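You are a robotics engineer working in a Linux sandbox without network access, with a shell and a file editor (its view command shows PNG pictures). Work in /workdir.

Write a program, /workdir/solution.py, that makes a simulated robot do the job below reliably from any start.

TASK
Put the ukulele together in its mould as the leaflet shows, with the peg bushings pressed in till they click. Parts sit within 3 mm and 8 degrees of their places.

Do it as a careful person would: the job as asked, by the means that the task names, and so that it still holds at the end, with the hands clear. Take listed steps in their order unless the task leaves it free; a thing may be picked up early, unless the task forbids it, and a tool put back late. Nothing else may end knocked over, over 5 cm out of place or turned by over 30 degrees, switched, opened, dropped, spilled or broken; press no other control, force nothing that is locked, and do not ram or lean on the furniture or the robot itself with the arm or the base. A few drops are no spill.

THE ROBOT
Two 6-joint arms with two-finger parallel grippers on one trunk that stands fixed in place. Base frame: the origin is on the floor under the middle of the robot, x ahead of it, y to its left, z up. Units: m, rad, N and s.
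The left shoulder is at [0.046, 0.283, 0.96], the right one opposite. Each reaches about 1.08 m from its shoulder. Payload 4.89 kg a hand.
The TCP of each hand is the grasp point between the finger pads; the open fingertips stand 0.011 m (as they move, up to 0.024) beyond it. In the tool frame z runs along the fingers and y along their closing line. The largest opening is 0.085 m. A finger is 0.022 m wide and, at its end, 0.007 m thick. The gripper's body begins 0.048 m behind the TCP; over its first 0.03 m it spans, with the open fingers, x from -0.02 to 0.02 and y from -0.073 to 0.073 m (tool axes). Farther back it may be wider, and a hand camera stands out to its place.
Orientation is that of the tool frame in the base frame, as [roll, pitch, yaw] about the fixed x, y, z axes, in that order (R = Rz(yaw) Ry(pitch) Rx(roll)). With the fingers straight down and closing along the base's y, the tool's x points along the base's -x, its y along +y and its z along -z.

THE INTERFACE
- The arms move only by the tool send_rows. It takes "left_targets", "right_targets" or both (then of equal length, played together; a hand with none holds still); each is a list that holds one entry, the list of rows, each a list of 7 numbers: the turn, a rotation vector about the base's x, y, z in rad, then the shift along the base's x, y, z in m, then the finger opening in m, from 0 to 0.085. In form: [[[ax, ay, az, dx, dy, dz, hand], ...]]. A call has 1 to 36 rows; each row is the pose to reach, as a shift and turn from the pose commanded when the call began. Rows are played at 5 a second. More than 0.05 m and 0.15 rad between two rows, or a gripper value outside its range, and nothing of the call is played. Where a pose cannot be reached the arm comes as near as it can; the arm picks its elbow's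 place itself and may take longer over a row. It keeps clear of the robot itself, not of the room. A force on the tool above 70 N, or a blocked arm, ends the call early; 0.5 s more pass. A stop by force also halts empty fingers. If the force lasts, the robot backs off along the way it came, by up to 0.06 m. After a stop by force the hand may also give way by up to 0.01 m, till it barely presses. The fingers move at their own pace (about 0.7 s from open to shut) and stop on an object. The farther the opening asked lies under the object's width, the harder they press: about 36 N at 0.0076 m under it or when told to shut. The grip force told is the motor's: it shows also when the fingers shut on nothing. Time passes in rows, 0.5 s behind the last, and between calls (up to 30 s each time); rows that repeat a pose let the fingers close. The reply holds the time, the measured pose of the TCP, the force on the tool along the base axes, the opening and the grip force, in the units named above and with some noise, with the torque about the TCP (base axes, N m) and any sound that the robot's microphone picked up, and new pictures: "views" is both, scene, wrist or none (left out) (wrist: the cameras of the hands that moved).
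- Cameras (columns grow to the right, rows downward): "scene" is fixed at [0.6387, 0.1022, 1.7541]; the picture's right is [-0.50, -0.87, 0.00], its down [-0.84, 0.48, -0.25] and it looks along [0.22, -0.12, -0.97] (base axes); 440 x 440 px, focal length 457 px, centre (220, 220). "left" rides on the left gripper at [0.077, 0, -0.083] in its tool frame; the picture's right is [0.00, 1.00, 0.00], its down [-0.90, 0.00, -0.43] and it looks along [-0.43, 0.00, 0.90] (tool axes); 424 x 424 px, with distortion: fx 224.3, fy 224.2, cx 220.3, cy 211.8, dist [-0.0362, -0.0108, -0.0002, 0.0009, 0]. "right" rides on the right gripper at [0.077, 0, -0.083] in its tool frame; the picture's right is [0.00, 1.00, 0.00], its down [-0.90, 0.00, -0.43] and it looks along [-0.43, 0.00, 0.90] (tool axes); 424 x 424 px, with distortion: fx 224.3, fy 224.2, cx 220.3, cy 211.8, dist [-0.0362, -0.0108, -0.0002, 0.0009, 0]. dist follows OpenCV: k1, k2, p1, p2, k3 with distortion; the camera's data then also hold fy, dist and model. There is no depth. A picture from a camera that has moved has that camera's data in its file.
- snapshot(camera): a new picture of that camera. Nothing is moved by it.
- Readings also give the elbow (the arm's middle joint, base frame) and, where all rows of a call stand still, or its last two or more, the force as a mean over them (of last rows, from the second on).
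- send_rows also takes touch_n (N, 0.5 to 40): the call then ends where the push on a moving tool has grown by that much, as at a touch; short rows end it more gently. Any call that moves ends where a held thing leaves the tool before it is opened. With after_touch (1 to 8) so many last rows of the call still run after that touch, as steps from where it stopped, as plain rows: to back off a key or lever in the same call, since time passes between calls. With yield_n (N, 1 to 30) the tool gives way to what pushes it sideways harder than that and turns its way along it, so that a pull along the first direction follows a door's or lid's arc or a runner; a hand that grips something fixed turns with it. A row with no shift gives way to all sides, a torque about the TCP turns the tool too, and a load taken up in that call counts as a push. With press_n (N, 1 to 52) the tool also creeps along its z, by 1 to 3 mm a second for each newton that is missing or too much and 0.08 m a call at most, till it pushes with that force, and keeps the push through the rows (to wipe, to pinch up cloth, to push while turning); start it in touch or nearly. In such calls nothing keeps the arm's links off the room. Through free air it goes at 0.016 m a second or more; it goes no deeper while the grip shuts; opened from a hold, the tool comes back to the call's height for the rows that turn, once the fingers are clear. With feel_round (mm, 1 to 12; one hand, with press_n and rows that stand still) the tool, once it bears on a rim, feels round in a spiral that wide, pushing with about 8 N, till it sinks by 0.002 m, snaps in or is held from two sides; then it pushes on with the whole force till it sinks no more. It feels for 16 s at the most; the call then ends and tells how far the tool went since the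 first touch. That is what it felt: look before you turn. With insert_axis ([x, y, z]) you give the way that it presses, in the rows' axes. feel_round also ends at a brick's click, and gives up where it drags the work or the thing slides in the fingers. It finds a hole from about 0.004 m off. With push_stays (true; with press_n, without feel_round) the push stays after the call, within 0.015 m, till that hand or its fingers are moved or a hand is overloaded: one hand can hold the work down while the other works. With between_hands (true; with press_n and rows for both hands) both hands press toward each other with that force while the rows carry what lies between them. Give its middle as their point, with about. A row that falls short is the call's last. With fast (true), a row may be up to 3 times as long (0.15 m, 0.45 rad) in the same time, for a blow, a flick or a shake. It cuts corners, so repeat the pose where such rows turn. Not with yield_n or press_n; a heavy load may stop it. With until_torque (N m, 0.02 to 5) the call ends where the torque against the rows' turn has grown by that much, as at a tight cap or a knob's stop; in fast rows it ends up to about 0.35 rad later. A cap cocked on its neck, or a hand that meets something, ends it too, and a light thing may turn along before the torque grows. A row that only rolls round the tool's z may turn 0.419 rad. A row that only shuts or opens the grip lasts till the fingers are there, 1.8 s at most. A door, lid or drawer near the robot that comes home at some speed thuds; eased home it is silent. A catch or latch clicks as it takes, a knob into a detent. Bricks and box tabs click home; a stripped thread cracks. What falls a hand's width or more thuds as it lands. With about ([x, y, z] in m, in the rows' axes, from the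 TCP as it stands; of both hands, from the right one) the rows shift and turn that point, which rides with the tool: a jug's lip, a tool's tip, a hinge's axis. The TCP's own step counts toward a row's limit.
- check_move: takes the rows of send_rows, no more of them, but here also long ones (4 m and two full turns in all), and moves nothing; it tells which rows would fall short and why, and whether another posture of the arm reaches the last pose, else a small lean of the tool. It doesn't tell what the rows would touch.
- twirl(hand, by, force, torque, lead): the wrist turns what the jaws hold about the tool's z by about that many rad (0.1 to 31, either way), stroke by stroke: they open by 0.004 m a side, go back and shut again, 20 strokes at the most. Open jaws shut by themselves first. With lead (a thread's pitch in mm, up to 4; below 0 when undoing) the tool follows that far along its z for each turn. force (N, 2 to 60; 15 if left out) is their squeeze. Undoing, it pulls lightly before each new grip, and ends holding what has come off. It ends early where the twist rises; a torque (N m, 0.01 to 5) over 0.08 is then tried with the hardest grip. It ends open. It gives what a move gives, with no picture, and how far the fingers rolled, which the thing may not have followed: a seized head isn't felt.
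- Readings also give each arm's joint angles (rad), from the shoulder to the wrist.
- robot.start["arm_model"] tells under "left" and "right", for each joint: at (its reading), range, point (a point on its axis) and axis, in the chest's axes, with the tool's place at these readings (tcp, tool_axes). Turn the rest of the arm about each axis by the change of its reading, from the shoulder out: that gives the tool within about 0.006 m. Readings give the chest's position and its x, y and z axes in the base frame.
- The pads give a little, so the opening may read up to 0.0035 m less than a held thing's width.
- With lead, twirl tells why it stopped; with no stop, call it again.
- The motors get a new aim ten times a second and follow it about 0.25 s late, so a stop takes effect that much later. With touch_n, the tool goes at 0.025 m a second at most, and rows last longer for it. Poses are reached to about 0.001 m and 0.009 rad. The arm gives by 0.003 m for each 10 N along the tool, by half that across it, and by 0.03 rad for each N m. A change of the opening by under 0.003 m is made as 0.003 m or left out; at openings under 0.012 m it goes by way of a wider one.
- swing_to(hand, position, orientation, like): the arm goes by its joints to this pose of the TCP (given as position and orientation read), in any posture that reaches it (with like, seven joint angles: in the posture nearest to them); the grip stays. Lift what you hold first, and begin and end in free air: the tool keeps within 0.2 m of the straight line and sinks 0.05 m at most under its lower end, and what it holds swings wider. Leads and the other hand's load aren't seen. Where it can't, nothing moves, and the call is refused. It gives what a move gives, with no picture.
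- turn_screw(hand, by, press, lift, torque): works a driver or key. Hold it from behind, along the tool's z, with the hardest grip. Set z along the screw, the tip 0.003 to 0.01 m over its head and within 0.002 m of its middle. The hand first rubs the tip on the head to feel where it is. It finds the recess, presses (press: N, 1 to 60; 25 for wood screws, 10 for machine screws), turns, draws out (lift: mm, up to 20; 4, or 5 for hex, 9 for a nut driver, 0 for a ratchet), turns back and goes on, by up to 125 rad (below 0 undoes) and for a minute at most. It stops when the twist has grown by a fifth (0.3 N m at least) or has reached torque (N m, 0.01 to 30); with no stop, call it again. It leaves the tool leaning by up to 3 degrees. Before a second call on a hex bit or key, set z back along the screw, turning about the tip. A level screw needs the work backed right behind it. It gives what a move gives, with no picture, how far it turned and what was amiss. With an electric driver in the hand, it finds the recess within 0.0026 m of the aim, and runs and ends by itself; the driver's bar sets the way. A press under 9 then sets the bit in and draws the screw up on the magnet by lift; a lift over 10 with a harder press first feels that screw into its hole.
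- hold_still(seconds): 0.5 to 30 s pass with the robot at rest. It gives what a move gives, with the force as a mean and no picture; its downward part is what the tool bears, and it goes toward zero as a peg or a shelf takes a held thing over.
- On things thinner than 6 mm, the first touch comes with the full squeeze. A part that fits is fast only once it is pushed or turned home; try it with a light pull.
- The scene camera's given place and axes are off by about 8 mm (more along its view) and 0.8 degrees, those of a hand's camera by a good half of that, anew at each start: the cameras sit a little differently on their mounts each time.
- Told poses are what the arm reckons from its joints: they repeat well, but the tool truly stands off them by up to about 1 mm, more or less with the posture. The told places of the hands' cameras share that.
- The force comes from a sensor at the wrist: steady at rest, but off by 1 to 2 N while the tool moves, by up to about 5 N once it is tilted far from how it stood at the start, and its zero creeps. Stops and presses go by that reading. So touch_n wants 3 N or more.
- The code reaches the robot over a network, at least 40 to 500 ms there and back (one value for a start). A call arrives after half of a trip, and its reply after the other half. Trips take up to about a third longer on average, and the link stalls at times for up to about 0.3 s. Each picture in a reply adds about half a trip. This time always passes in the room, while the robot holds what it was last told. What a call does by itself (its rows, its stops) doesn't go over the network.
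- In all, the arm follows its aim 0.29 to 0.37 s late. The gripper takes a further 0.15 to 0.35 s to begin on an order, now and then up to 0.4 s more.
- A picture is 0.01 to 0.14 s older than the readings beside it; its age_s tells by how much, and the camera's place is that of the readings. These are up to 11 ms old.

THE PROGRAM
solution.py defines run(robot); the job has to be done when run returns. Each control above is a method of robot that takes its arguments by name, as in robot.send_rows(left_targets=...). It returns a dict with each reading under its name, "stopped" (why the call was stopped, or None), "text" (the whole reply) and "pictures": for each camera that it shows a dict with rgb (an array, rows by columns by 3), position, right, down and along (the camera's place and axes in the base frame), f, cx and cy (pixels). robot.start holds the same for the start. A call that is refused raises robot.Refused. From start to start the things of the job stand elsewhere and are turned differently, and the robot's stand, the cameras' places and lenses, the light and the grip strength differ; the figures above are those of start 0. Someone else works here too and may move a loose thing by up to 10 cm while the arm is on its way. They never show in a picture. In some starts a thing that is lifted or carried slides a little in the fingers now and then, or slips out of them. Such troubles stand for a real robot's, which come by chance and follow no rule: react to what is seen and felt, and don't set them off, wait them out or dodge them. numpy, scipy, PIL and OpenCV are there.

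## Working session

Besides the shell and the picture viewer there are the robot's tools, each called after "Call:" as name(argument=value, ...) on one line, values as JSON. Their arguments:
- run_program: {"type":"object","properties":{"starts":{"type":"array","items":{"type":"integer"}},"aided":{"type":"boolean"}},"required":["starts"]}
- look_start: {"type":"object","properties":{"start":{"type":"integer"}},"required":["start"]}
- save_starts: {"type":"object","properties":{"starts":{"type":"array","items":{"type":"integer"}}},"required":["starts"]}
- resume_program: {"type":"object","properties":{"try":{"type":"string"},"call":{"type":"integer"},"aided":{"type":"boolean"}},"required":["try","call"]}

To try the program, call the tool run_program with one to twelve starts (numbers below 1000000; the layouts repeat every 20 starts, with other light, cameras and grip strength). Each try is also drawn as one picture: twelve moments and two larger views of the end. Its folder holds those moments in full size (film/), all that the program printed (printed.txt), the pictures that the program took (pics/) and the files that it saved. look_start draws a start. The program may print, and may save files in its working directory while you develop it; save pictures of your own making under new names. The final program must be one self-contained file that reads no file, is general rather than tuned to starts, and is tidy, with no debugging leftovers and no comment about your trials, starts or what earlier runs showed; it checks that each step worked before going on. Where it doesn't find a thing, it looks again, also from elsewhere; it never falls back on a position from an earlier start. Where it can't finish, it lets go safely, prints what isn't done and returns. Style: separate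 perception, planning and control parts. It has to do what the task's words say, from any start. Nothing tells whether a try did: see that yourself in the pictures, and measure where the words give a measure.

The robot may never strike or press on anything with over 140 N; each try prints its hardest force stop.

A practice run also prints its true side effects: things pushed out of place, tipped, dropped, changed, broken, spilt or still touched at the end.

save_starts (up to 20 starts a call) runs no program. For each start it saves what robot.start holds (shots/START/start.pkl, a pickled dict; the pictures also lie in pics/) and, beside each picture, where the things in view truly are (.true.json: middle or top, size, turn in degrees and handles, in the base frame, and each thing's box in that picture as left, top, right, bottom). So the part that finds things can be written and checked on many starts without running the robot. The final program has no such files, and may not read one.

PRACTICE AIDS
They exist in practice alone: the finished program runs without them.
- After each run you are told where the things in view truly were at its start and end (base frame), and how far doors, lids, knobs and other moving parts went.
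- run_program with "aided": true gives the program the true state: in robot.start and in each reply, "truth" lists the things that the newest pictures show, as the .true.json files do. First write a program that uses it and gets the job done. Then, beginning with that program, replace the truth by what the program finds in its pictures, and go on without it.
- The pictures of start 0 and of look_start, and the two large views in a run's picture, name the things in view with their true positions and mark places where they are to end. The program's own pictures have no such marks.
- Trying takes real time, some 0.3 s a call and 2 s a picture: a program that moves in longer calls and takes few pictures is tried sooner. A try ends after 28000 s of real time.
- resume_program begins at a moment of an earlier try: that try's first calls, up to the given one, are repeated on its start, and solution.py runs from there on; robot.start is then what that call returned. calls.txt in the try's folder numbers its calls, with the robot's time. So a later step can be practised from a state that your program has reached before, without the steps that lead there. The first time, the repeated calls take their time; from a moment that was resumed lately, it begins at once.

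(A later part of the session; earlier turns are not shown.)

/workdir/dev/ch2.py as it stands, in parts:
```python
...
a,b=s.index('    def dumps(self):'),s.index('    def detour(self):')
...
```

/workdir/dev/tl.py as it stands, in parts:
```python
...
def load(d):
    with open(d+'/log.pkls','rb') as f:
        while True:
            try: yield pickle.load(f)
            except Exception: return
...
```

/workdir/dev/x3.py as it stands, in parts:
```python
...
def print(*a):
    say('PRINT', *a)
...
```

View /workdir/runs/049_start1006/film.png

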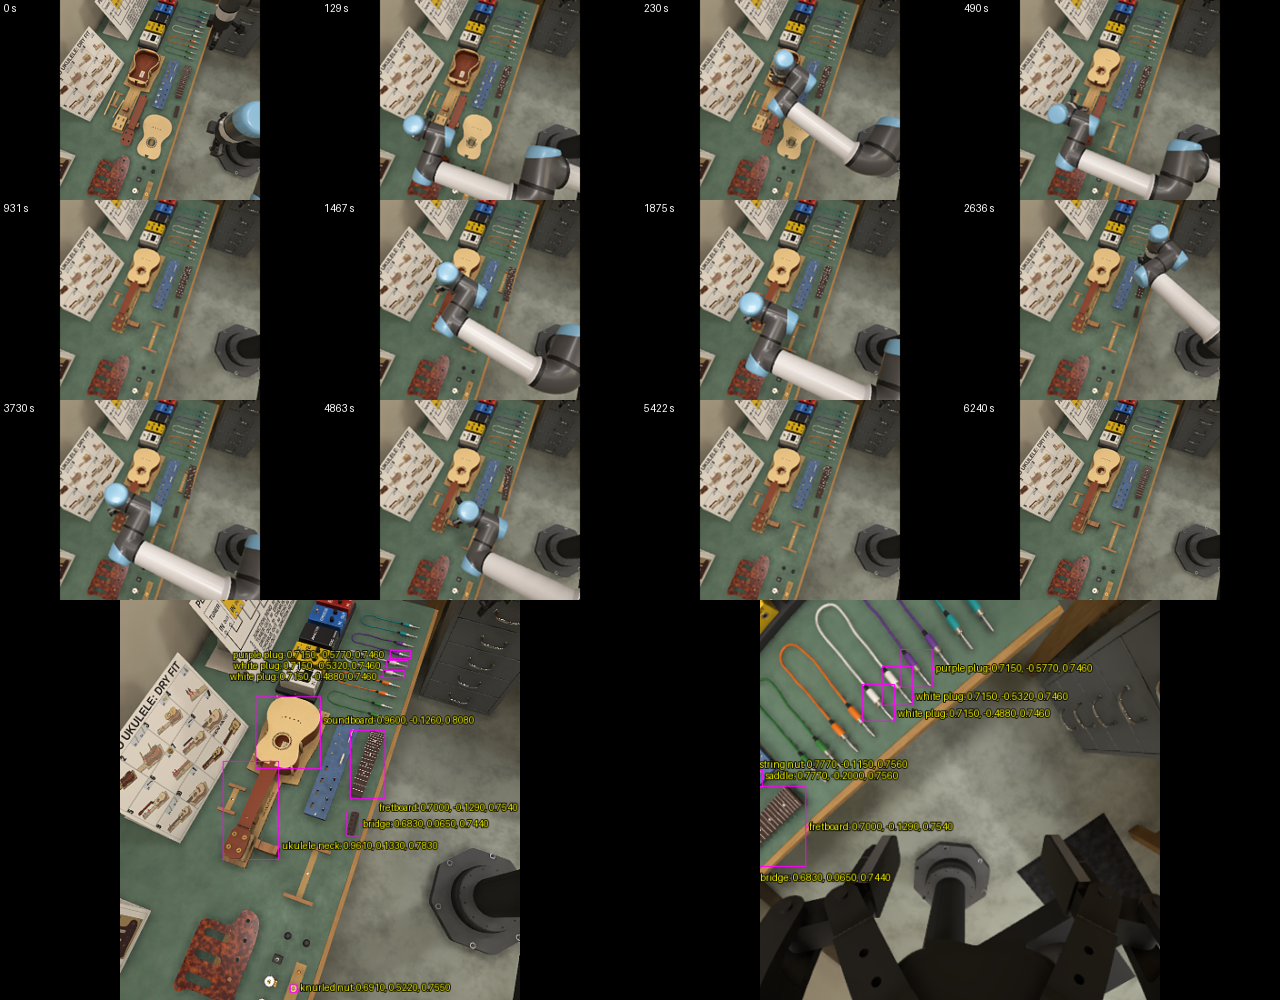

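```bash
cd /workdir/runs/049_start1006; ls pics | grep png | sed -n '60,130p' | tr '\n' ' '; sed -n '345,480p' calls.txt | awk '{printf "%s:%s:%s ", $1,$2,substr($4,1,4)}'; echo; cat pics/$(ls pics | grep json | sed -n 80p) | head -30 | tr -d '\n '; cd /workdir/dev; grep -n "def relocate" -A22 src/h_bench.py; grep -n "def agreement" -A16 src/*.py | cut -d- -f3-; grep -n "def discolouring" -A22 src/h_bench.py; grep -n "def blot" -A14 src/h_bench.py
```

```text
1080_left.png 1082_left.png 1093_right.png 1095_right.png 1097_right.png 1104_right.png 1106_right.png 1108_right.png 1110_right.png 1112_right.png 1114_right.png 1116_right.png 1119_left.png 1121_left.png 1123_left.png 1125_left.png 1127_left.png 1129_left.png 1131_left.png 1133_left.png 1135_left.png 1138_left.png 113_left.png 1140_left.png 1142_left.png 1144_left.png 1146_left.png 1148_left.png 1151_right.png 1153_right.png 1155_right.png 1157_right.png 1159_right.png 115_left.png 1161_right.png 1163_right.png 1166_left.png 1168_left.png 1170_left.png 1172_left.png 1174_left.png 1176_left.png 1179_right.png 117_left.png 1181_right.png 1183_right.png 1186_right.png 1188_right.png 1190_right.png 1192_right.png 1194_right.png 1196_right.png 1198_right.png 1200_right.png 1202_right.png 1205_left.png 1207_left.png 120_left.png 1219_right.png 1221_right.png 1223_right.png 1225_right.png 1227_right.png 1229_right.png 122_left.png 1231_right.png 1234_left.png 1236_left.png 1238_left.png 1240_left.png 1242_left.png 345:849.6:send 346:852.2:send 347:854.8:send 348:856.4:send 349:857.7:send 350:860.1:send 351:860.2:snap 352:869.7:send 353:871.1:send 354:871.3:snap 355:873.6:send 356:873.7:snap 357:875.9:send 358:876.9:send 359:879.4:send 360:881.1:send 361:882.8:send 362:884.4:send 363:886.1:send 364:894.1:send 365:895.8:send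 366:899.7:send 367:899.8:snap 368:901.5:send 369:901.7:snap 370:903.4:send 371:903.5:snap 372:931.0:send 373:938.9:send 374:939.1:snap 375:941.4:send 376:941.5:snap 377:943.7:send 378:944.7:send 379:947.3:send 380:948.9:send 381:950.6:send 382:952.1:send 383:953.7:send 384:961.8:send 385:963.2:send 386:967.1:send 387:967.2:snap 388:969.0:send 389:969.1:snap 390:970.9:send 391:971.0:snap 392:1003.5:send 393:1004.9:send 394:1006.5:send 395:1009.8:send 396:1011.4:send 397:1014.0:send 398:1014.2:snap 399:1015.9:send 400:1016.1:snap 401:1017.8:send 402:1017.9:snap 403:1042.7:send 404:1050.6:send 405:1050.7:snap 406:1053.0:send 407:1053.2:snap 408:1055.1:send 409:1056.4:send 410:1058.9:send 411:1061.8:send 412:1063.6:send 413:1065.1:send 414:1066.7:send 415:1074.8:send 416:1076.2:send 417:1079.7:send 418:1079.8:snap 419:1081.6:send 420:1081.7:snap 421:1083.5:send 422:1083.6:snap 423:1110.9:send 424:1118.8:send 425:1118.9:snap 426:1121.3:send 427:1121.4:snap 428:1123.6:send 429:1124.6:send 430:1127.1:send 431:1128.8:send 432:1130.5:send 433:1132.2:send 434:1133.8:send 435:1141.9:send 436:1143.3:send 437:1146.8:send 438:1146.9:snap 439:1148.7:send 440:1148.8:snap 441:1150.5:send 442:1150.7:snap 443:1179.0:send 444:1186.9:send 445:1187.0:snap 446:1189.4:send 447:1189.5:snap 448:1191.7:send 449:1192.7:send 450:1195.0:send 451:1196.7:send 452:1198.5:send 453:1200.2:send 454:1201.8:send 455:1209.9:send 456:1211.4:send 457:1214.8:send 458:1215.0:snap 459:1216.7:send 460:1216.8:snap 461:1218.6:send 462:1218.7:snap 463:1251.4:send 464:1253.2:send 465:1254.9:send 466:1258.6:send 467:1260.2:send 468:1262.7:send 469:1262.8:snap 470:1264.6:send 471:1264.7:snap 472:1266.5:send 473:1266.6:snap 474:1298.9:send 475:1299.0:snap 476:1301.4:send 477:1301.5:snap 478:1303.4:send 479:1303.6:snap 480:1305.9:send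 
{"position":[0.9996,0.1196,1.0261],"right":[-0.6422,-0.7665,-0.001],"down":[-0.7387,0.6185,0.2679],"along":[-0.2047,0.1728,-0.9634],"f":224.3,"cx":220.3,"cy":211.8,"fy":224.2,"dist":[-0.0362,-0.0108,-0.0002,0.0009,0],"model":"radial","age_s":0.044}256:def relocate(thing, pictures, bench):
257-    """The pose of a loose thing that should still lie where it was; None if it doesn't."""
258-    kind = thing.kind
259-    for picture in pictures:
260-        cover(picture, [other for other in bench.things if other is not thing], thing.pose(kind.corners)[:, 2].max())
261-    yaw = 0 if kind.is_round and abs(thing.pose.R[2, 2]) > 0.9 else 2
262-    pose, fit = refit(thing.shape, thing.pose, pivot_of(kind, thing.pose), pictures,
263-                      sureness(2, 0.45, kind.slant, yaw), (6, 4, 2.5, 1.5, 1.5)[2 * thing.astray:])
264-    return pose if fit.match > 0.5 - 0.1 * thing.astray and fit.seen > 10 else None
265-
266-
267-def agreement(picture, shape, pose, span=1.0):
268-    """The share of a part's edges that show within a span (pixels); its ends count as much as its sides."""
269-    placed = picture.camera.inv @ pose
270-    edges = shape(placed.inv.p)
271-    edges = edges.only(picture.shows(picture.pixels(placed(edges.point))))
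272-    if len(edges.point) < 3:
273-        return 0.0
274-    edges, shares = balanced(edges)
275-    offset, weight = picture.find_edges(*picture.normals(edges, placed), edges.tint, max(span, 1.5))
276-    return float(shares @ ((np.abs(offset) < span) & (weight > 0.2)) / shares.sum())
277-
278-
src/h_bench.py:267:def agreement(picture, shape, pose, span=1.0):
    """The share of a part's edges that show within a span (pixels); its ends count as much as its sides."""
    placed = picture.camera.inv @ pose
    edges = shape(placed.inv.p)
    edges = edges.only(picture.shows(picture.pixels(placed(edges.point))))
    if len(edges.point) < 3:
        return 0.0
    edges, shares = balanced(edges)
    offset, weight = picture.find_edges(*picture.normals(edges, placed), edges.tint, max(span, 1.5))
    return float(shares @ ((np.abs(offset) < span) & (weight > 0.2)) / shares.sum())


def measure_held(picture, kind, expected, point, up):
    """The pose of a part that should be in the fingers, though it may have slid; None if it doesn't show.

    'up' is the direction in which the part was lifted off its ground; its place is surest that way.
    If the fingers hide it, it is taken to be where they pinched it.
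239:    def discolouring(self, pictures, kind, pose, sunk=0.0):
240-        """How much lighter or darker than at first a part would be if it were in this pose."""
241-        return np.nan_to_num(abs(shade(pictures, kind, pose, sunk) - self.shades.get(kind, np.nan)))
242-
243-    def note_try(self, thing, tool):
244-        self.tries.append((copy(thing), tool))
245-
246-    def tried(self, thing):
247-        """The poses in which the tool has gone for a part that still lies as it did then."""
248-        return [tool for then, tool in self.tries
249-                if np.linalg.norm(then.middle - thing.middle) < 6 * MM and abs(then.pose.tilt - thing.pose.tilt) < 0.4]
250-
251-    def is_cluttered(self, point):
252-        place = self.mould.inv(point)[:2]
253-        return any(np.all((piece.min(0)[:2] < place) & (place < piece.max(0)[:2])) for piece in self.CLUTTER)
254-
255-
256-def relocate(thing, pictures, bench):
257-    """The pose of a loose thing that should still lie where it was; None if it doesn't."""
258-    kind = thing.kind
259-    for picture in pictures:
260-        cover(picture, [other for other in bench.things if other is not thing], thing.pose(kind.corners)[:, 2].max())
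261-    yaw = 0 if kind.is_round and abs(thing.pose.R[2, 2]) > 0.9 else 2
233:    def blot(self, thing, newer=()):
234-        """Takes a part's place out of the album, and adds newer pictures of it."""
235-        for picture in self.album:
236-            picture.hide(thing.pose, thing.kind.pieces)
237-        self.album += newer
238-
239-    def discolouring(self, pictures, kind, pose, sunk=0.0):
240-        """How much lighter or darker than at first a part would be if it were in this pose."""
241-        return np.nan_to_num(abs(shade(pictures, kind, pose, sunk) - self.shades.get(kind, np.nan)))
242-
243-    def note_try(self, thing, tool):
244-        self.tries.append((copy(thing), tool))
245-
246-    def tried(self, thing):
247-        """The poses in which the tool has gone for a part that still lies as it did then."""
```

```bash
cd /workdir/dev; grep -n "def measure_seated" -B1 -A32 src/h_bench.py; grep -n "def shows_stripe" -A16 src/h_bench.py; grep -n "def measure_held" -A26 src/h_bench.py; grep -n "def draw_nut" -A22 src/e_kit.py; grep -n "def draw_fretboard" -A26 src/e_kit.py; grep -n "NUT" src/e_kit.py; sed -n '/def restage/,/no way to take/p' src/t_job.py; ls ../runs/049_start1002/pics | grep png | tail -32 | tr '\n' ' '
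```

```text
340-
341:def measure_seated(picture, step, seat):
342-    """The pose of a part that should be in its seat; None if it doesn't show there."""
343-    kind = step.kind
344-    if kind in (PIN, NUT):
345-        return seat if (shows_dot if kind is PIN else shows_stripe)(picture, seat) else None
346-    yaw = 0 if kind.is_round else 2
347-    shape = kind.shape.above(step.sunk).on_any_ground
348-    pose = refit(shape, seat, pivot_of(kind, seat), [picture], sureness(1.5, 0.5, 0.3, yaw), (4, 3, 2, 1.5, 1.5))[0]
349-    return pose if agreement(picture, shape, pose) > 0.68 else None
332:def shows_stripe(picture, seat):
333-    """Whether the nut shows as a pale stripe near where it belongs. If it leans, the stripe is wider."""
334-    across, along, top = np.arange(-12, 12.1, 0.2), np.arange(-10, 11, 5), NUT.corners[:, 2].max() / MM
335-    marks = np.array([[(x, y, top) for y in along] for x in across]) * MM
336-    light = np.exp(np.median(picture.sample(picture.log, picture.project(seat(marks))).mean(2), axis=1))
337-    pale = across[light >= (light.max() + np.median(light)) / 2]
338-    return light.max() > 1.7 * np.median(light) and np.ptp(pale) < 5.9 and abs(pale.mean()) < 5
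339-
340-
341-def measure_seated(picture, step, seat):
342-    """The pose of a part that should be in its seat; None if it doesn't show there."""
343-    kind = step.kind
344-    if kind in (PIN, NUT):
345-        return seat if (shows_dot if kind is PIN else shows_stripe)(picture, seat) else None
346-    yaw = 0 if kind.is_round else 2
347-    shape = kind.shape.above(step.sunk).on_any_ground
348-    pose = refit(shape, seat, pivot_of(kind, seat), [picture], sureness(1.5, 0.5, 0.3, yaw), (4, 3, 2, 1.5, 1.5))[0]
279:def measure_held(picture, kind, expected, point, up):
280-    """The pose of a part that should be in the fingers, though it may have slid; None if it doesn't show.
281-
282-    'up' is the direction in which the part was lifted off its ground; its place is surest that way.
283-    If the fingers hide it, it is taken to be where they pinched it.
284-    """
285-    across = picture.tool.R[:, 1]
286-    pivot = Pose(expected(point), np.c_[cross(across, up), across, up])
287-    shape, local = kind.in_hand or kind.shape.on_any_ground, pivot.inv @ expected
288-    roll, pitch = (2, 2) if kind is PIN else (0.5, 0.25 if kind in BRACES else 0.8)
289-    prior = np.array([1.5 * MM, 0.5 * MM, 0.4 * MM, roll * DEG, pitch * DEG, 0.5 * DEG])
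290-    pose, fit = refit(shape, expected, pivot, [picture], prior, (4, 3, 2, 1.5, 1.5))
291-    if fit.seen < FEW_EDGES:
292-        return expected
293-    best = agreement(picture, shape, pose)
294-    if best < 0.8:
295-        pitches = range(-30, 31, 3) if kind in (PIN, *BRACES) else (0, -3, 3)
296-        slides = [np.array([x * MM, 0, z * MM, 0, pitch * DEG, 0])
297-                  for x, z, pitch in product(range(-8, 9, 2), (0, -2, -4, -6), pitches)]
298-        slides.sort(key=lambda slide: np.linalg.norm(slide * (10, 0, 10, 0, 0.3, 0))
299-                    - agreement(picture, shape, pivot.nudged(slide) @ local, 2.5))
300-        needed = max(best + 0.15, 0.85) if best > 0.45 else 0.6
301-        loose = prior + (0, 0, 0.8 * MM, 0, 1.2 * DEG, 0)
302-        for slide in slides[:6]:
303-            moved = pivot.nudged(slide)
304-            other, fit = refit(shape, moved @ local, moved, [picture], loose, (3, 2, 1.5, 1.5))
305-            if fit.seen >= FEW_EDGES and (score := agreement(picture, shape, other)) > needed:
165:def draw_nut_slot():
166-    """What the nut is lined up with: the fretboard's end."""
167-    return Shape(Outline([(-114.5, 17), (-114.5, -17)], 4.7, DARKER - REDDER, closed=False, pitch=1.5),
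168-                 *both_sides([(-113, -18), (-45, -19.65)], 4.7, EITHER, facing="none", pitch=3))
169-
170-
171-def draw_neck():
172-    head = curve(HEAD, count=30)
173-    shape = Shape(*[ring(x, y, 8.3, HEAD_TOP, DARKER) for x, y in PEG_PLACES],
174-                  *[dowel(x, 0, NECK_TOP) for x in NECK_DOWELS],
175-                  *both_sides([(-190, -18.06), (0, -22.54), (0, -6), (12.07, -8.5), (12.07, 0)], NECK_TOP, REDDER,
176-                              facing="none", pitch=3),
177-                  *both_sides(head, HEAD_TOP, REDDER, facing="none", pitch=99))
178-    pieces = [prism(mirrored(head[::3]), 37, HEAD_TOP), block(-197.3, 0, 3.6, 35, NECK_TOP, NECK_TOP + 3),
179-              prism(mirrored([(-205, -18), (0, -22.54)]), 32, NECK_TOP),
180-              block(-20, 0, 40, 43, 0, NECK_TOP), block(6, 0, 12, 17, 0, NECK_TOP)]
181-    pinches = [Pinch((x, 0, NECK_TOP - 6), Y, 45 + x * 0.047, 10, 14) for x in (-115, -100)]
182-    cradle = [block(-21.5, 0, 24, 66, 0, 37), *[block(-21.5, y, 24, 11, 0, 46) for y in (-27.5, 27.5)]]
183-    return Kind("neck", shape, pieces, pinches, slant=0.4, stand=Kind("cradle", Shape(), cradle))
184-
185-
186-def draw_fretboard():
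187-    corners = mirrored([(-114.5, -17.96), (114.5, -23.51)])
186:def draw_fretboard():
187-    corners = mirrored([(-114.5, -17.96), (114.5, -23.51)])
188-    shape = Shape(Outline(corners, 4.7, REDDER, facing="none", pitch=4),
189-                  *[ring(x, 0, 4.6, 4.7, LIGHTER, count=10) for x in (-35.67, -6.63, 31.15, 81.22)],
190-                  *[ring(x, 0, 3.5, 4.7, DARKER, count=8) for x in (-95.3, 60.68)])
191-    pinches = [Pinch((x, 0, 3), Y, 41.5 + x * 0.048, 3.2, 12, abs(x) / 40, abs(x) < 30) for x in range(-80, 81, 20)]
192-    marks = np.linspace(*corners[:2], 9)
193-    slices = [prism(mirrored(marks[k:k + 2]), 0, 5) for k in range(8)]
194-    return Kind("fretboard", shape, slices, pinches, rests=(12, 0), grain=2, falls=(X * np.pi / 2, -X * np.pi / 2),
195-                stand=Kind("riser", Shape(), stand_pieces(140, 29, 12)))
196-
197-
198-def draw_bridge():
199-    body = block(0, 0, 24, 70, 0, BRIDGE_TOP)
200-    shape = Shape(Silhouette([body], REDDER, 2.5), box(-6, 0, 3.53, 50.7, BRIDGE_TOP, DARKER, pitch=3),
201-                  *[ring(5.55, y, 5.1, BRIDGE_TOP, DARKER - REDDER, count=10) for y in PIN_ROW],
202-                  *[ring(0, y, 3.5, BRIDGE_TOP, DARKER - REDDER, count=8) for y in (-30, 30)])
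203-    pinches = [Pinch((0, 0, 5.5), X, 24, 4.2), Pinch((0, 0, 5.5), Y, 70, 4.2)]
204-    return Kind("bridge", shape, [body], pinches, rests=(0, 14), grain=1.5,
205-                falls=(Y * np.pi / 2, -Y * np.pi / 2, Y * np.pi),
206-                side_pinches=[Pinch((x, 0, 4.25), Y, 70, steady=False) for x in (-8, 0, 8)])
207-
208-
209-def draw_bar(name, width, length, height, pinch):
210-    body = block(0, 0, width, length, 0, height)
211-    return Kind(name, Shape(Silhouette([body], PALER, width / 2.5)), [body], [pinch], rests=(11, 0), pocket=3, turns=2,
212-                grain=1.2, falls=(Y * np.pi / 2,), in_hand=Shape(Silhouette([body], EITHER, width / 8)),
284:NUT, SADDLE = BARS = (draw_bar("nut", 4.8, 35.5, 9.5, Pinch((0, 0, 7.3), X, 4.8, 3, sight=50)),
332:              Step(NUT, FRETBOARD, (-116.9, 0, 0), 5, [(0, -15), (0, 15)], early=1.5, sunk=3,
    def restage(self, thing, planner):
        """Brings a part that can't go to its seat as it lies into a better pose."""
        if not (lies_far(self.bench, thing) and self.bring_near(thing)
                or self.go_round(thing, planner) or self.sweep(thing, planner)):
            raise Trouble(f"there is no way to take the {thing.kind.name}")
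334_left.png 351_left.png 353_left.png 361_left.png 379_left.png 381_left.png 384_left.png 390_left.png 392_left.png 399_left.png 404_right.png 410_right.png 415_right.png 419_left.png 427_left.png 437_left.png 440_right.png 446_right.png 462_right.png 464_right.png 472_right.png 478_right.png 480_right.png 487_right.png 493_right.png 495_right.png 503_right.png 508_right.png 510_right.png 517_right.png 524_right.png 526_right.png 
```

```bash
cd /workdir; python - <<'E'
import cv2,glob,json,os,numpy as np
fs=sorted(glob.glob('runs/049_start1006/pics/*.png'),key=lambda f:int(os.path.basename(f).split('_')[0]))
sel=[f for f in fs if 330<=int(os.path.basename(f).split('_')[0])<=480]
for f in sel:
    j=json.load(open(f[:-4]+'.json')); p=np.array(j['position']);a=np.array(j['along']); q=p+a*(0.757-p[2])/a[2]
    print(os.path.basename(f),p.round(3),q[:2].round(3))
def tile(fs,out,n=4):
    ims=[]
    for f in fs:
        im=cv2.imread(f)[:424,:424].copy(); cv2.putText(im,os.path.basename(f),(4,16),0,.5,(0,255,255),1); ims.append(im)
    while len(ims)%n: ims.append(ims[0]*0)
    cv2.imwrite(out,np.vstack([np.hstack(ims[i:i+n]) for i in range(0,len(ims),n)]))
tile([f for f in sel if 355<=int(os.path.basename(f).split('_')[0])][:12],'v/a.png')
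tile([f'runs/049_start1002/pics/{k}_left.png' for k in (384,390,392,399,419,427,437,381)],'v/b.png')
E
sed -n '368,400p' runs/049_start1002/calls.txt | tr '\n' ';'
```

```text
339_left.png [0.942 0.257 0.966] [0.957 0.248]
342_left.png [ 0.816 -0.202  0.909] [ 0.817 -0.203]
348_left.png [0.98  0.217 0.959] [0.98  0.214]
370_left.png [0.982 0.215 0.962] [0.983 0.214]
372_left.png [ 0.802 -0.237  0.908] [ 0.803 -0.238]
380_left.png [0.948 0.216 0.959] [0.95  0.214]
393_left.png [0.951 0.216 0.963] [0.953 0.214]
396_left.png [ 0.699 -0.1    0.958] [ 0.699 -0.188]
398_left.png [ 0.699 -0.071  0.875] [ 0.699 -0.123]
410_right.png [ 0.718 -0.092  0.963] [ 0.661 -0.096]
412_right.png [ 0.665 -0.136  0.962] [ 0.608 -0.139]
414_right.png [ 0.731 -0.161  0.962] [ 0.674 -0.16 ]
418_left.png [ 0.699 -0.085  0.956] [ 0.698 -0.189]
420_left.png [ 0.699 -0.079  0.87 ] [ 0.699 -0.138]
431_right.png [ 0.691 -0.092  0.962] [ 0.633 -0.098]
433_right.png [ 0.68  -0.161  0.962] [ 0.622 -0.162]
435_right.png [ 0.744 -0.137  0.962] [ 0.687 -0.137]
443_right.png [ 0.63  -0.097  0.959] [ 0.574 -0.105]
445_right.png [ 0.663 -0.158  0.959] [ 0.608 -0.159]
447_right.png [ 0.699 -0.098  0.958] [ 0.643 -0.103]
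450_left.png [ 0.646 -0.09   0.944] [ 0.658 -0.187]
452_left.png [ 0.646 -0.084  0.858] [ 0.652 -0.137]
464_right.png [ 0.664 -0.136  0.962] [ 0.607 -0.139]
466_right.png [ 0.729 -0.16   0.962] [ 0.672 -0.159]
468_right.png [ 0.718 -0.092  0.963] [ 0.66  -0.096]
472_left.png [ 0.698 -0.084  0.956] [ 0.698 -0.189]
474_left.png [ 0.698 -0.078  0.87 ] [ 0.698 -0.138]
368 899.6 s send_rows;369 901.5 s send_rows;370 903.2 s send_rows;371 905.6 s send_rows;372 905.8 s snapshot;373 911.3 s send_rows;374 919.6 s send_rows;375 921.0 s send_rows;376 921.1 s snapshot;377 922.8 s send_rows;378 924.2 s send_rows;379 926.0 s send_rows;380 934.2 s send_rows;381 942.2 s send_rows;382 944.6 s send_rows;383 944.8 s snapshot;384 946.7 s send_rows;385 947.9 s send_rows;386 949.0 s send_rows;387 950.2 s send_rows;388 952.1 s send_rows;389 954.3 s send_rows;390 956.1 s send_rows;391 957.9 s send_rows;392 960.3 s send_rows;393 960.5 s snapshot;394 967.1 s send_rows;395 971.7 s send_rows;396 971.9 s snapshot;397 973.8 s send_rows;398 975.2 s send_rows;399 977.0 s send_rows;400 984.7 s send_rows;
```

View /workdir/v/a.png

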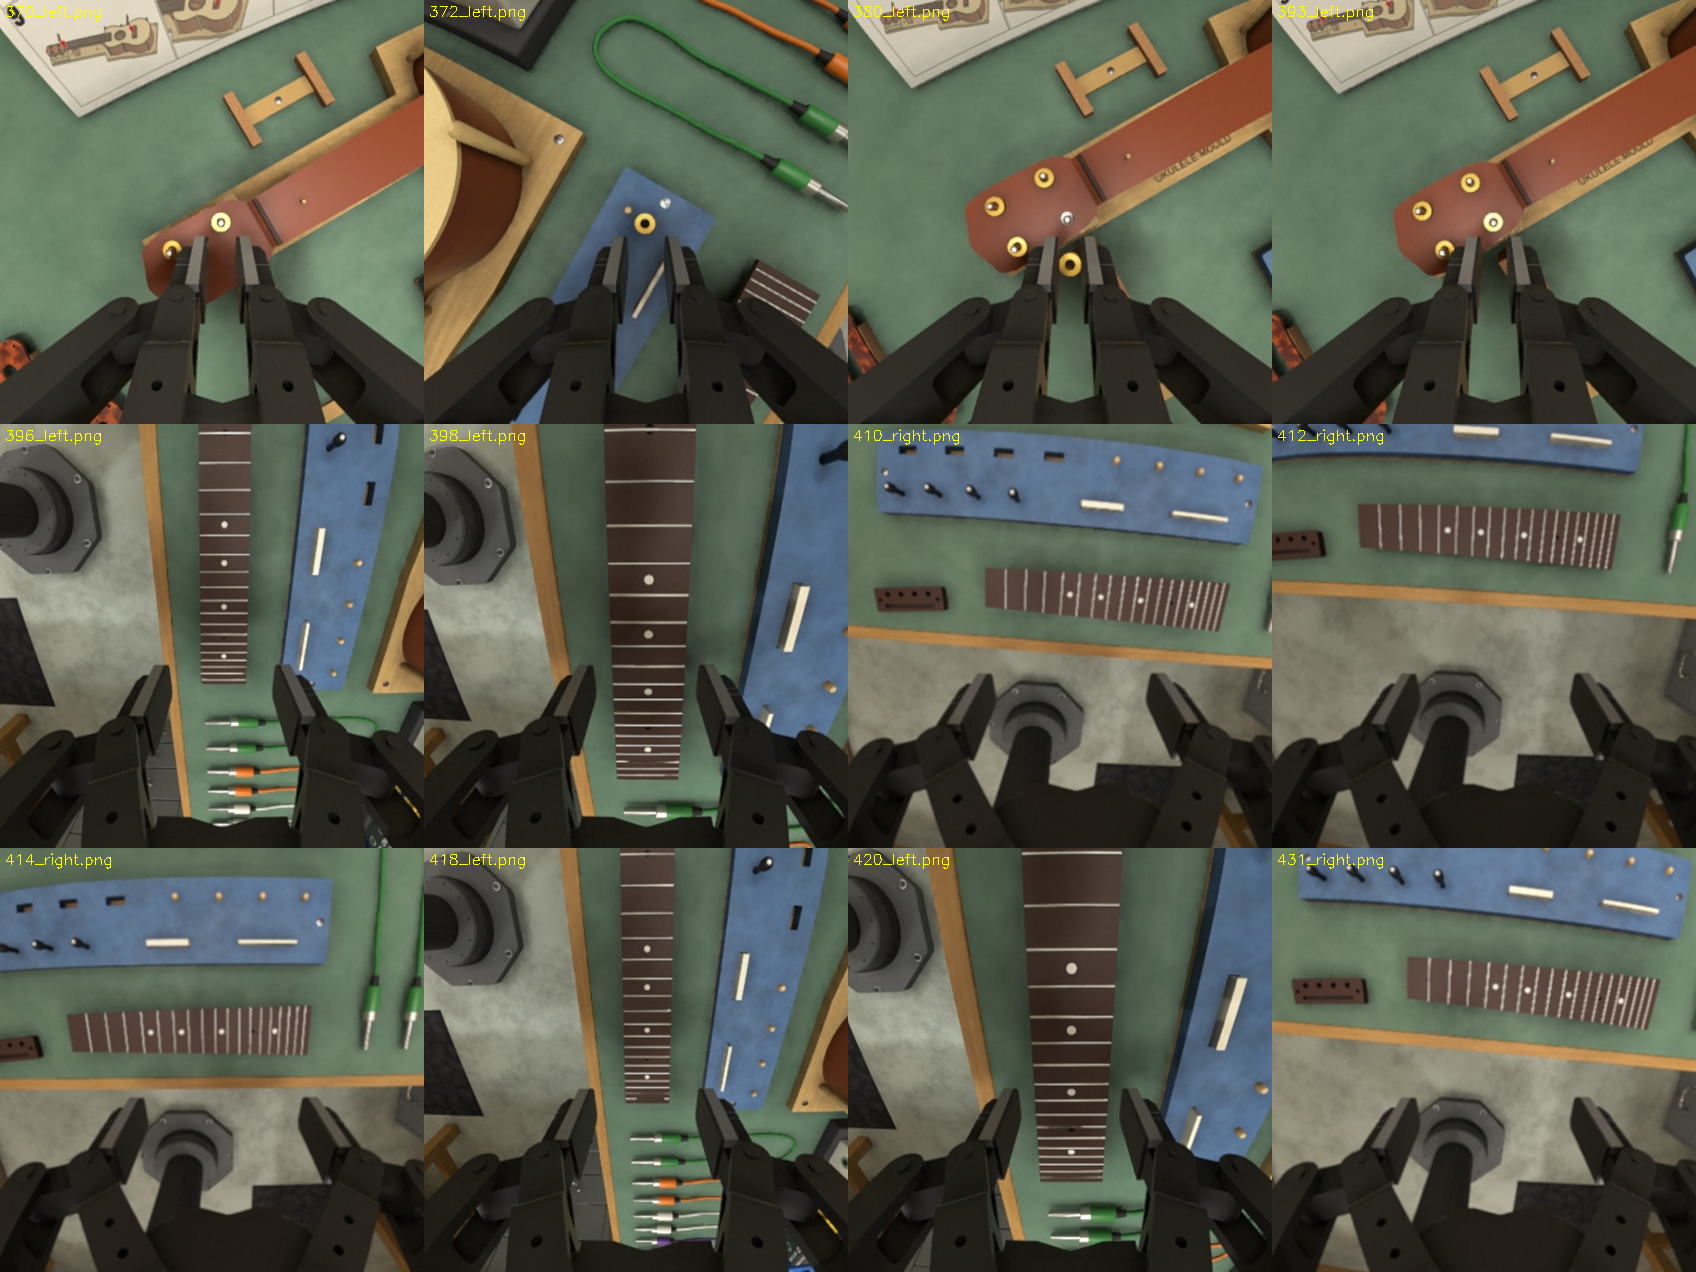

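View /workdir/v/b.png

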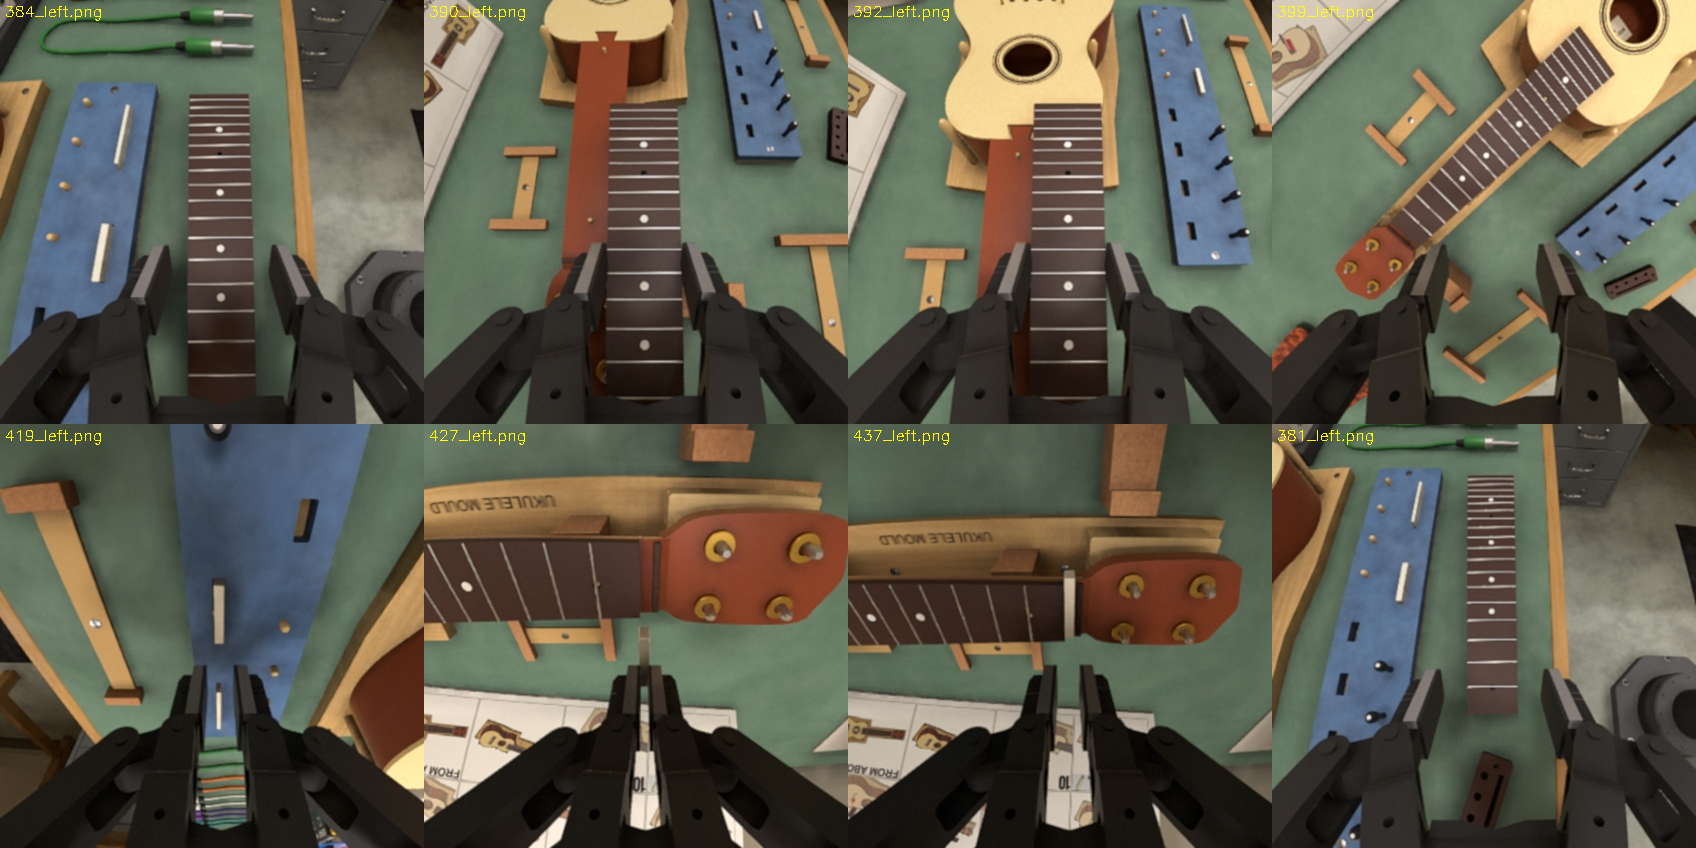

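```bash
cd /workdir/dev; sed -n '/^class Thing/,/def blot/p' src/h_bench.py; sed -n '/^def leaflet/,$p' src/e_kit.py; sed -n '/^def strain/,/^def /p;/^def overlap/,/^def /p;/^def seats_of/,/^def /p' src/*.py; cat cs.py; sed -n '/^class Picture/,/def hide/p' src/f_picture.py
```

```text
class Thing:
    """Something on the bench. A part is 'astray' if it doesn't stand as the kit is laid out.

    If its pose is in doubt, 'lost_at' is the last one that wasn't.
    """
    kind: Kind
    pose: Pose
    seated: bool = False
    astray: bool = False
    lost_at: Pose | None = None

    @property
    def shape(self):
        return self.kind.look(self.pose) if self.astray else self.kind.shape.above(self.kind.pocket)

    @property
    def middle(self):
        return self.pose(self.kind.middle)

    @property
    def pieces(self):
        return [self.pose(piece) for piece in self.kind.pieces]


class Relief:
    """How high things stand on the bench, as a map."""

    def __init__(self, floor, pieces):
        corners = np.concatenate(pieces)[:, :2]
        self.corner, self.size = corners.min(0) - 0.09, np.int32((np.ptp(corners, axis=0) + 0.18) / MM)
        self.heights = np.full(self.size[::-1], floor, np.float32)
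        for piece in sorted(pieces, key=lambda piece: piece[:, 2].max()):
            outline = cv2.convexHull(np.int32((piece[:, :2] - self.corner) / MM * 16))
            cv2.fillConvexPoly(self.heights, outline, float(max(piece[:, 2].max(), floor)), shift=4)
        self.widened = {0: self.heights}

    def height(self, points, margin_mm=0):
        """The height of the highest thing within the margin of each point, or the lowest for a margin below 0."""
        if margin_mm not in self.widened:
            form = cv2.MORPH_ELLIPSE if margin_mm <= 10 else cv2.MORPH_RECT
            widen = cv2.dilate if margin_mm > 0 else cv2.erode
            self.widened[margin_mm] = widen(self.heights,
                                            cv2.getStructuringElement(form, (2 * abs(margin_mm) + 1,) * 2))
        cells = np.clip(np.rint((points[..., :2] - self.corner) / MM).astype(int), 0, self.size - 1)
        return self.widened[margin_mm][cells[..., 1], cells[..., 0]]

    def clearance(self, points, margin_mm=0):
        return float(np.min(points[..., 2] - self.height(points, margin_mm)))


def cover(picture, things, level):
    """Hides what the things cover of all that lies under this level."""
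    picture.hide(Pose(), [np.maximum(piece, (-9, -9, level)) for thing in things for piece in thing.pieces
                          if piece[:, 2].max() > level + 1.5 * MM], margin=1)


def best_views(pictures, point, count=3):
    return sorted(pictures, key=lambda picture: -picture.view_of(point))[:count]


def lying_frame(kind, pose):
    """Axes at a brace's middle, with y along it toward the robot's left and z up, and its half sizes."""
    along = pose.R[:, 1] * np.sign(pose.R[:, 1] @ (-0.4, 1, 0))
    up = max(pose.R.T[::2], key=lambda axis: abs(axis[2]))
    up = up * np.sign(up[2])
    frame = Pose(pose(kind.middle), np.c_[cross(along, up), along, up])
    return frame, frame.inv(pose(kind.corners)).max(0)


def rested(kind, pose, ground):
    """The pose in which a brace at this place comes to rest on the ground."""
    frame, half = lying_frame(kind, pose)
    marks = np.linspace(-half[1], half[1], 81)
    heights = ground.height(frame(np.outer(marks, Y)), 1)
    slopes = np.tan(np.arange(-20, 20.1, 0.1) * DEG)
    levels = (heights - np.outer(slopes, marks)).max(1)
    best = np.argmin(levels + 1e-3 * np.abs(slopes))
    R = turn(Z * (bearing(frame.R[:, 1]) - np.pi / 2)) @ turn(X * np.arctan(slopes[best]))
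    return Pose(np.r_[frame.p[:2], levels[best] + half[2]], R) @ frame.inv @ pose


def evenness(picture, kind, pose):
    """Near 1 if a brace's top has one colour from end to end, and that colour ends with it."""
    frame, half = lying_frame(kind, pose)
    marks = np.r_[np.linspace(-1, 1, 30) * (half[1] - 2.5 * MM), np.array([-1, 1]) * (half[1] + 4 * MM)]
    pixels = picture.project(frame(np.outer(marks, Y) + half * Z))
    colours, shown = picture.sample(picture.log, pixels), picture.shows(pixels)
    if shown[:30].sum() < 10:
        return 0.3
    change = colours - np.median(colours[:30][shown[:30]], axis=0)
    alike = (np.ptp(change, axis=1) < 0.12) & (np.abs(change.mean(1)) < 0.25)
    return alike[:30][shown[:30]].mean() ** 3 * 0.6 ** np.sum(alike[30:] | ~shown[30:])


def shade(pictures, kind, pose, sunk):
    """How light a part shows inside its outline and above a height (mm), as a log; NaN if that can't be told."""
    points = np.concatenate([piece.mean(0) + 0.55 * (piece - piece.mean(0)) for piece in kind.pieces])
    points = pose(np.maximum(points, (-1, -1, (sunk + 2) * MM * bool(sunk))))
    found = []
    for picture in pictures:
        pixels = picture.project(points)
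        found += list(picture.sample(picture.log, pixels)[picture.shows(pixels)].mean(1))
    return np.median(found) if len(found) > 3 and not kind.is_shiny else np.nan


def spot(pictures, kind, bench, low, high, count, earlier=()):
    """The poses of up to count parts that stand as they are laid out, between two corners, best first."""
    prior, stances, ground = sureness(3, 0.3, kind.slant, 5), bench.stances(kind), bench.relief()
    starts = Search(pictures, kind, low, high, earlier).best(stances, count + 4)
    if kind in BRACES:
        middle = starts[0][1](kind.middle)
        near = Search(pictures, kind, middle - 0.015, middle + 0.015)
        starts += [near.best([stance])[0] for stance in stances]
    found = []
    for score, pose in starts:
        if score > 0.35:
            views = best_views(pictures, pose(kind.middle))
            for spans in [(5, 3), (3, 2, 1.5)][kind not in BRACES:]:
                pose = rested(kind, pose, ground) if kind in BRACES else pose
                pose, fit = refit(kind.shape.above(kind.pocket), pose, pivot_of(kind, pose), views, prior, spans)
            if fit.match > kind.likeness and fit.seen > 15:
                even = max(evenness(view, kind, pose) for view in views) if kind in BRACES else 1
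                found.append((score * fit.match * even, pose))
    chosen = []
    for _, pose in sorted(found, key=lambda entry: -entry[0]):
        if all(np.linalg.norm(pose(kind.middle) - other(kind.middle)) > 0.007 for other in chosen):
            chosen.append(pose)
    return chosen[:count]


class Bench:
    """What is known to stand on the bench.

    'homes' are the poses of the big parts on their stands and 'shades' how light each kind showed at first.
    The 'album' shows the bench without the part in work; 'tries' tell where that part lay and how the tool went for it.
    Beyond the kit, to both sides, other things may stand: the 'CLUTTER'.
    """
    SEARCH_ORDER = [SOUNDBOARD, NECK, TRAY, FRETBOARD, RACK, LONG_BRACE, SHORT_BRACE, BRIDGE, SADDLE, NUT,
                    BUSHING, PEG, PIN]
    CLUTTER = [block(-550, -215, 300, 400, 0, 45), block(410, -100, 300, 600, 0, 45)]

    def __init__(self, mould):
        self.mould, self.floor = mould, mould.p[2]
        self.things = [Thing(MOULD, mould, seated=True)]
        self.homes, self.shades, self.album, self.tries = {}, {}, [], []
        corners = self.places((-400, 300), (-320, 160))
        self.area = corners.min(0), corners.max(0)

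    def of_kind(self, kind, seated):
        return [thing for thing in self.things if thing.kind is kind and thing.seated == seated]

    def missing(self, kind):
        return (4 if kind in (PEG, BUSHING, PIN) else 1) - sum(thing.kind is kind for thing in self.things)

    def pieces(self, without=None):
        return [piece for thing in self.things if thing is not without for piece in thing.pieces]

    def relief(self, without=None):
        return Relief(self.floor, self.pieces(without))

    def places(self, along, across):
        """Points on the bench at all pairs of these distances (mm) from the mould's origin."""
        return self.mould(np.array(list(product(along, across, (0,)))) * MM)

    def stances(self, kind):
        found = [standing(kind, self.floor + rest * MM) for rest in kind.rests]
        if kind in BRACES:
            found += [standing(kind, self.floor + rest * MM, turn(Y * np.pi / 2)) for rest in (0, 8)]
        return found

    def take_stock(self, pictures):
        """Looks in the pictures for all that is missing."""
        self.album += [picture.twin() for picture in pictures]
        hidden = []
        for kind in filter(self.missing, self.SEARCH_ORDER):
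            for thing in self.things:
                if thing not in hidden and (thing.kind.pinches or thing.seated):
                    hidden.append(thing)
                    for picture in pictures:
                        picture.hide(thing.pose, thing.kind.pieces, margin=0)
            for pose in spot(pictures, kind, self, *self.area, self.missing(kind)):
                self.add(Thing(kind, pose))
                self.shades[kind] = shade(best_views(pictures, pose(kind.middle)), kind, pose, kind.pocket)

    def add(self, thing):
        """Notes a part, and the stand under it. A peg hides its button, but its pocket holds that along the tray."""
        kind = thing.kind
        for tray in self.of_kind(TRAY, False):
            if kind is PEG and not thing.astray and thing.pose.p[2] > self.floor + 2 * MM:
                thing.pose = Pose.level(thing.pose.p, tray.pose.yaw)
        if kind.stand and kind not in self.homes and not thing.astray:
            self.homes[kind] = thing.pose
            self.things.append(Thing(kind.stand, Pose.level(thing.middle, self.mould.yaw).at_height(self.floor)))
        self.things.append(thing)

    def blot(self, thing, newer=()):
def leaflet():
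    """The steps in the order of the leaflet."""
    steps = [Step(kind, MOULD, (x, 0, RIM - 11.7), 11.7, [(0, -y), (0, y)], play=0.4, early=1, sunk=11)
             for kind, (x, y) in zip(BRACES, NOTCHES)]
    steps += [Step(SOUNDBOARD, MOULD, (0, 0, RIM), 9.7, [(10, 0), (220, 0)], play=0.45, early=3.5)]
    steps += [Step(PEG, MOULD, (x, y, NEST - 10.1), 10.1, [(-7, 0), (7, 0)], early=4.5, sunk=10.1)
              for x, y in PEG_PLACES]
    heel_clear = Pose(np.array([-0.5, 0, NECK_TOP]) * MM, turn(Y * DEG)) @ Pose(-Z * NECK_TOP * MM)
    steps += [Step(NECK, MOULD, (-0.3, 0, RIM + 2.5 - NECK_TOP), NECK_TOP, [(6, 0)], play=0.4, early=1,
                   lead=heel_clear, nudge=0, landmarks=draw_base_board())]
    steps += [Step(BUSHING, NECK, (x, y, HEAD_TOP - 6.8), 19.6, [(0, 0)], play=0.3, early=9, drop=9, sunk=6.8)
              for x, y in PEG_PLACES]
    steps += [Step(FRETBOARD, NECK, (-75.33, 0, NECK_TOP), 4.7, [(-95, 0), (61, 0)], play=0.3,
                   views=((130, 0, -36), (22, 0, -36)), landmarks=draw_neck_top()),
              Step(BRIDGE, SOUNDBOARD, (158.75, 0, 2.5), 4.5, [(0, -30), (0, 30)]),
              Step(NUT, FRETBOARD, (-116.9, 0, 0), 5, [(0, -15), (0, 15)], early=1.5, sunk=3,
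                   views=((42, 0, 0),), landmarks=draw_nut_slot()),
              Step(SADDLE, BRIDGE, (-6, 0, BRIDGE_TOP - 5), 5, [(0, -24), (0, 24)], early=0.5, sunk=5,
                   views=((30, 0, 0),))]
    steps += [Step(PIN, BRIDGE, (5.55, y, BRIDGE_TOP - 22.3), 22.3, [(0, 0)], early=16, drop=8, sunk=22.3,
                   views=((15, 26, 0),))
              for y in PIN_ROW]
    return steps
def overlap(tool, openings, relief, own=None, room=4):
    """How much higher the hand has to stay to clear the relief; infinite if it meets the part's own."""
    most = -np.inf
    for opening in openings:
        fingers, rest = map(tool, hand_cloud(round(opening / MM)))
        if own and own.clearance(rest, room) < room * MM:
            return np.inf
        most = max(most, 0.4 * MM - relief.clearance(fingers, 1), room * MM - relief.clearance(rest, room))
    return most


def strain(model, tool, rise, reserve=1.0):
def strain(model, tool, rise, reserve=1.0):
    """How far the wrist is from its usual spin; infinite if this pose or the view of it is out of reach."""
    if not model.reaches(tool, tool.shifted(way_out(tool) * rise), stepped_back(tool, rise + 0.01), reserve=reserve):
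        return np.inf
    return 0.4 * abs(model.posture(tool)[5] + 2.6)


def seats_of(step, host):
def seats_of(step, host):
    """The poses that the part may take in its host."""
    turns = step.kind.turns or 24
    return [host @ step.seat @ Pose(R=turn(Z * 2 * np.pi * k / turns)) for k in range(turns)]


def crowding(relief, places):
exec(open('/workdir/dev/tk.py').read())
_r=open('/workdir/dev/rec.py').read()
exec(_r[_r.index('class Recorder'):_r.index('FITS = []')]); exec(_r[_r.index('def gd('):_r.index('_fit = Job.fit')])
def loadjob(fn):
    n,o=pickle.load(open(fn,'rb')); return unpack(o,None)
STEPS=leaflet()
def load_log(d):
    if os.path.exists(d+'/log.pkl'): return pickle.load(open(d+'/log.pkl','rb'))[1]
    L=[]
    with open(d+'/log.pkls','rb') as f:
        while True:
            try: L.append(pickle.load(f))
            except EOFError: return L
def thaw(o,log):
    if isinstance(o,tuple) and o and isinstance(o[0],str):
        if o[0]=='#pic':
            r=log[o[1]][2]; d=list(r['pictures'].values())[0]; p=Picture(d,unpack(o[2],None),unpack(o[3],None),o[4]); p.clear=np.unpackbits(o[5])[:424*424].reshape(424,424).copy(); p.truth=r.get('truth',[]); p.call=o[1]; return p
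        if o[0]=='#step': return [s for s in STEPS if s.kind.name==o[1] and (s.kind is NUT or np.allclose(s.place,o[2],atol=1.5))][0]
    if isinstance(o,list): return [thaw(v,log) for v in o]
    return unpack(o,None)
def cases(pattern,name,steps,first=False):
    for d in sorted(glob.glob(f'/workdir/runs/{pattern}')):
        if not os.path.exists(d+'/cases.pkl'): continue
        try: C=[c for c in pickle.load(open(d+'/cases.pkl','rb')) if c[0]==name and c[1] in steps]
        except EOFError: continue
        if first: C=[c for i,c in enumerate(C) if i==0 or C[i-1][1]!=c[1]]
        if C:
            log=load_log(d)
            for c in C: yield d.split('start')[-1]+':%d'%c[1],thaw(c[2],log),unpack(c[3],None)
def logpic(job,log,k):
    """snapshot k of a log as a calibrated picture"""
    m,kw,r=log[k]; s=kw['camera']; a=job.arms[s]; d=r['pictures'][s]
    w=[x[2][s+'_gripper_width'] for x in log[:k] if x[0]!='snapshot'][-1]
    p=Picture(d,None,told_pose(d).shifted(a.offset)@a.told_mount.inv,w); p.aim(a.mount); p.truth=r.get('truth',[]); p.call=k; return p
from PIL import Image, ImageDraw
exec(_r[_r.index('def overlay_image'):_r.index('_refit = refit')])
class Picture:
    """A picture with its lens and the pose of its camera (x right, y down, z ahead)."""

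    def __init__(self, data, camera, tool=None, opening=None):
        self.camera, self.tool, self.opening = camera, tool, opening
        self.rgb = np.asarray(data["rgb"], np.float32)
        self.log = np.log(cv2.GaussianBlur(self.rgb, (0, 0), 0.6) + 12)
        self.focal = np.array([data["f"], data.get("fy", data["f"])])
        self.centre = np.array([data["cx"], data["cy"]]) - 0.5
        self.distortion = np.array(data.get("dist", np.zeros(5)), float)
        self.clear = np.ones(self.rgb.shape[:2], np.uint8)

    def pixels(self, points):
        """Where points, given in the camera's frame, show in the picture."""
        depth = np.maximum(points[..., 2], 5 * MM)
        x, y = points[..., 0] / depth, points[..., 1] / depth
        k1, k2, p1, p2, k3 = self.distortion
        r = np.minimum(x * x + y * y, 3.0)
        gain = 1 + r * (k1 + r * (k2 + r * k3))
        bent = np.stack([x * gain + 2 * p1 * x * y + p2 * (r + 2 * x * x),
                         y * gain + p1 * (r + 2 * y * y) + 2 * p2 * x * y], -1)
        return bent * self.focal + self.centre

    def aim(self, mount):
        """Places the camera of a hand's picture on its mount, and hides the hand."""
        self.camera = self.tool @ mount
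        self.clear[:] = 1
        self.hide(self.tool, hand_pieces(self.opening))

    def twin(self, uncovered=False):
        """A copy in which other things can be hidden."""
        other = copy(self)
        other.clear = self.clear | uncovered
        return other

    def project(self, points):
        return self.pixels(self.camera.inv(points))

    def hide(self, pose, pieces, margin=2):
```

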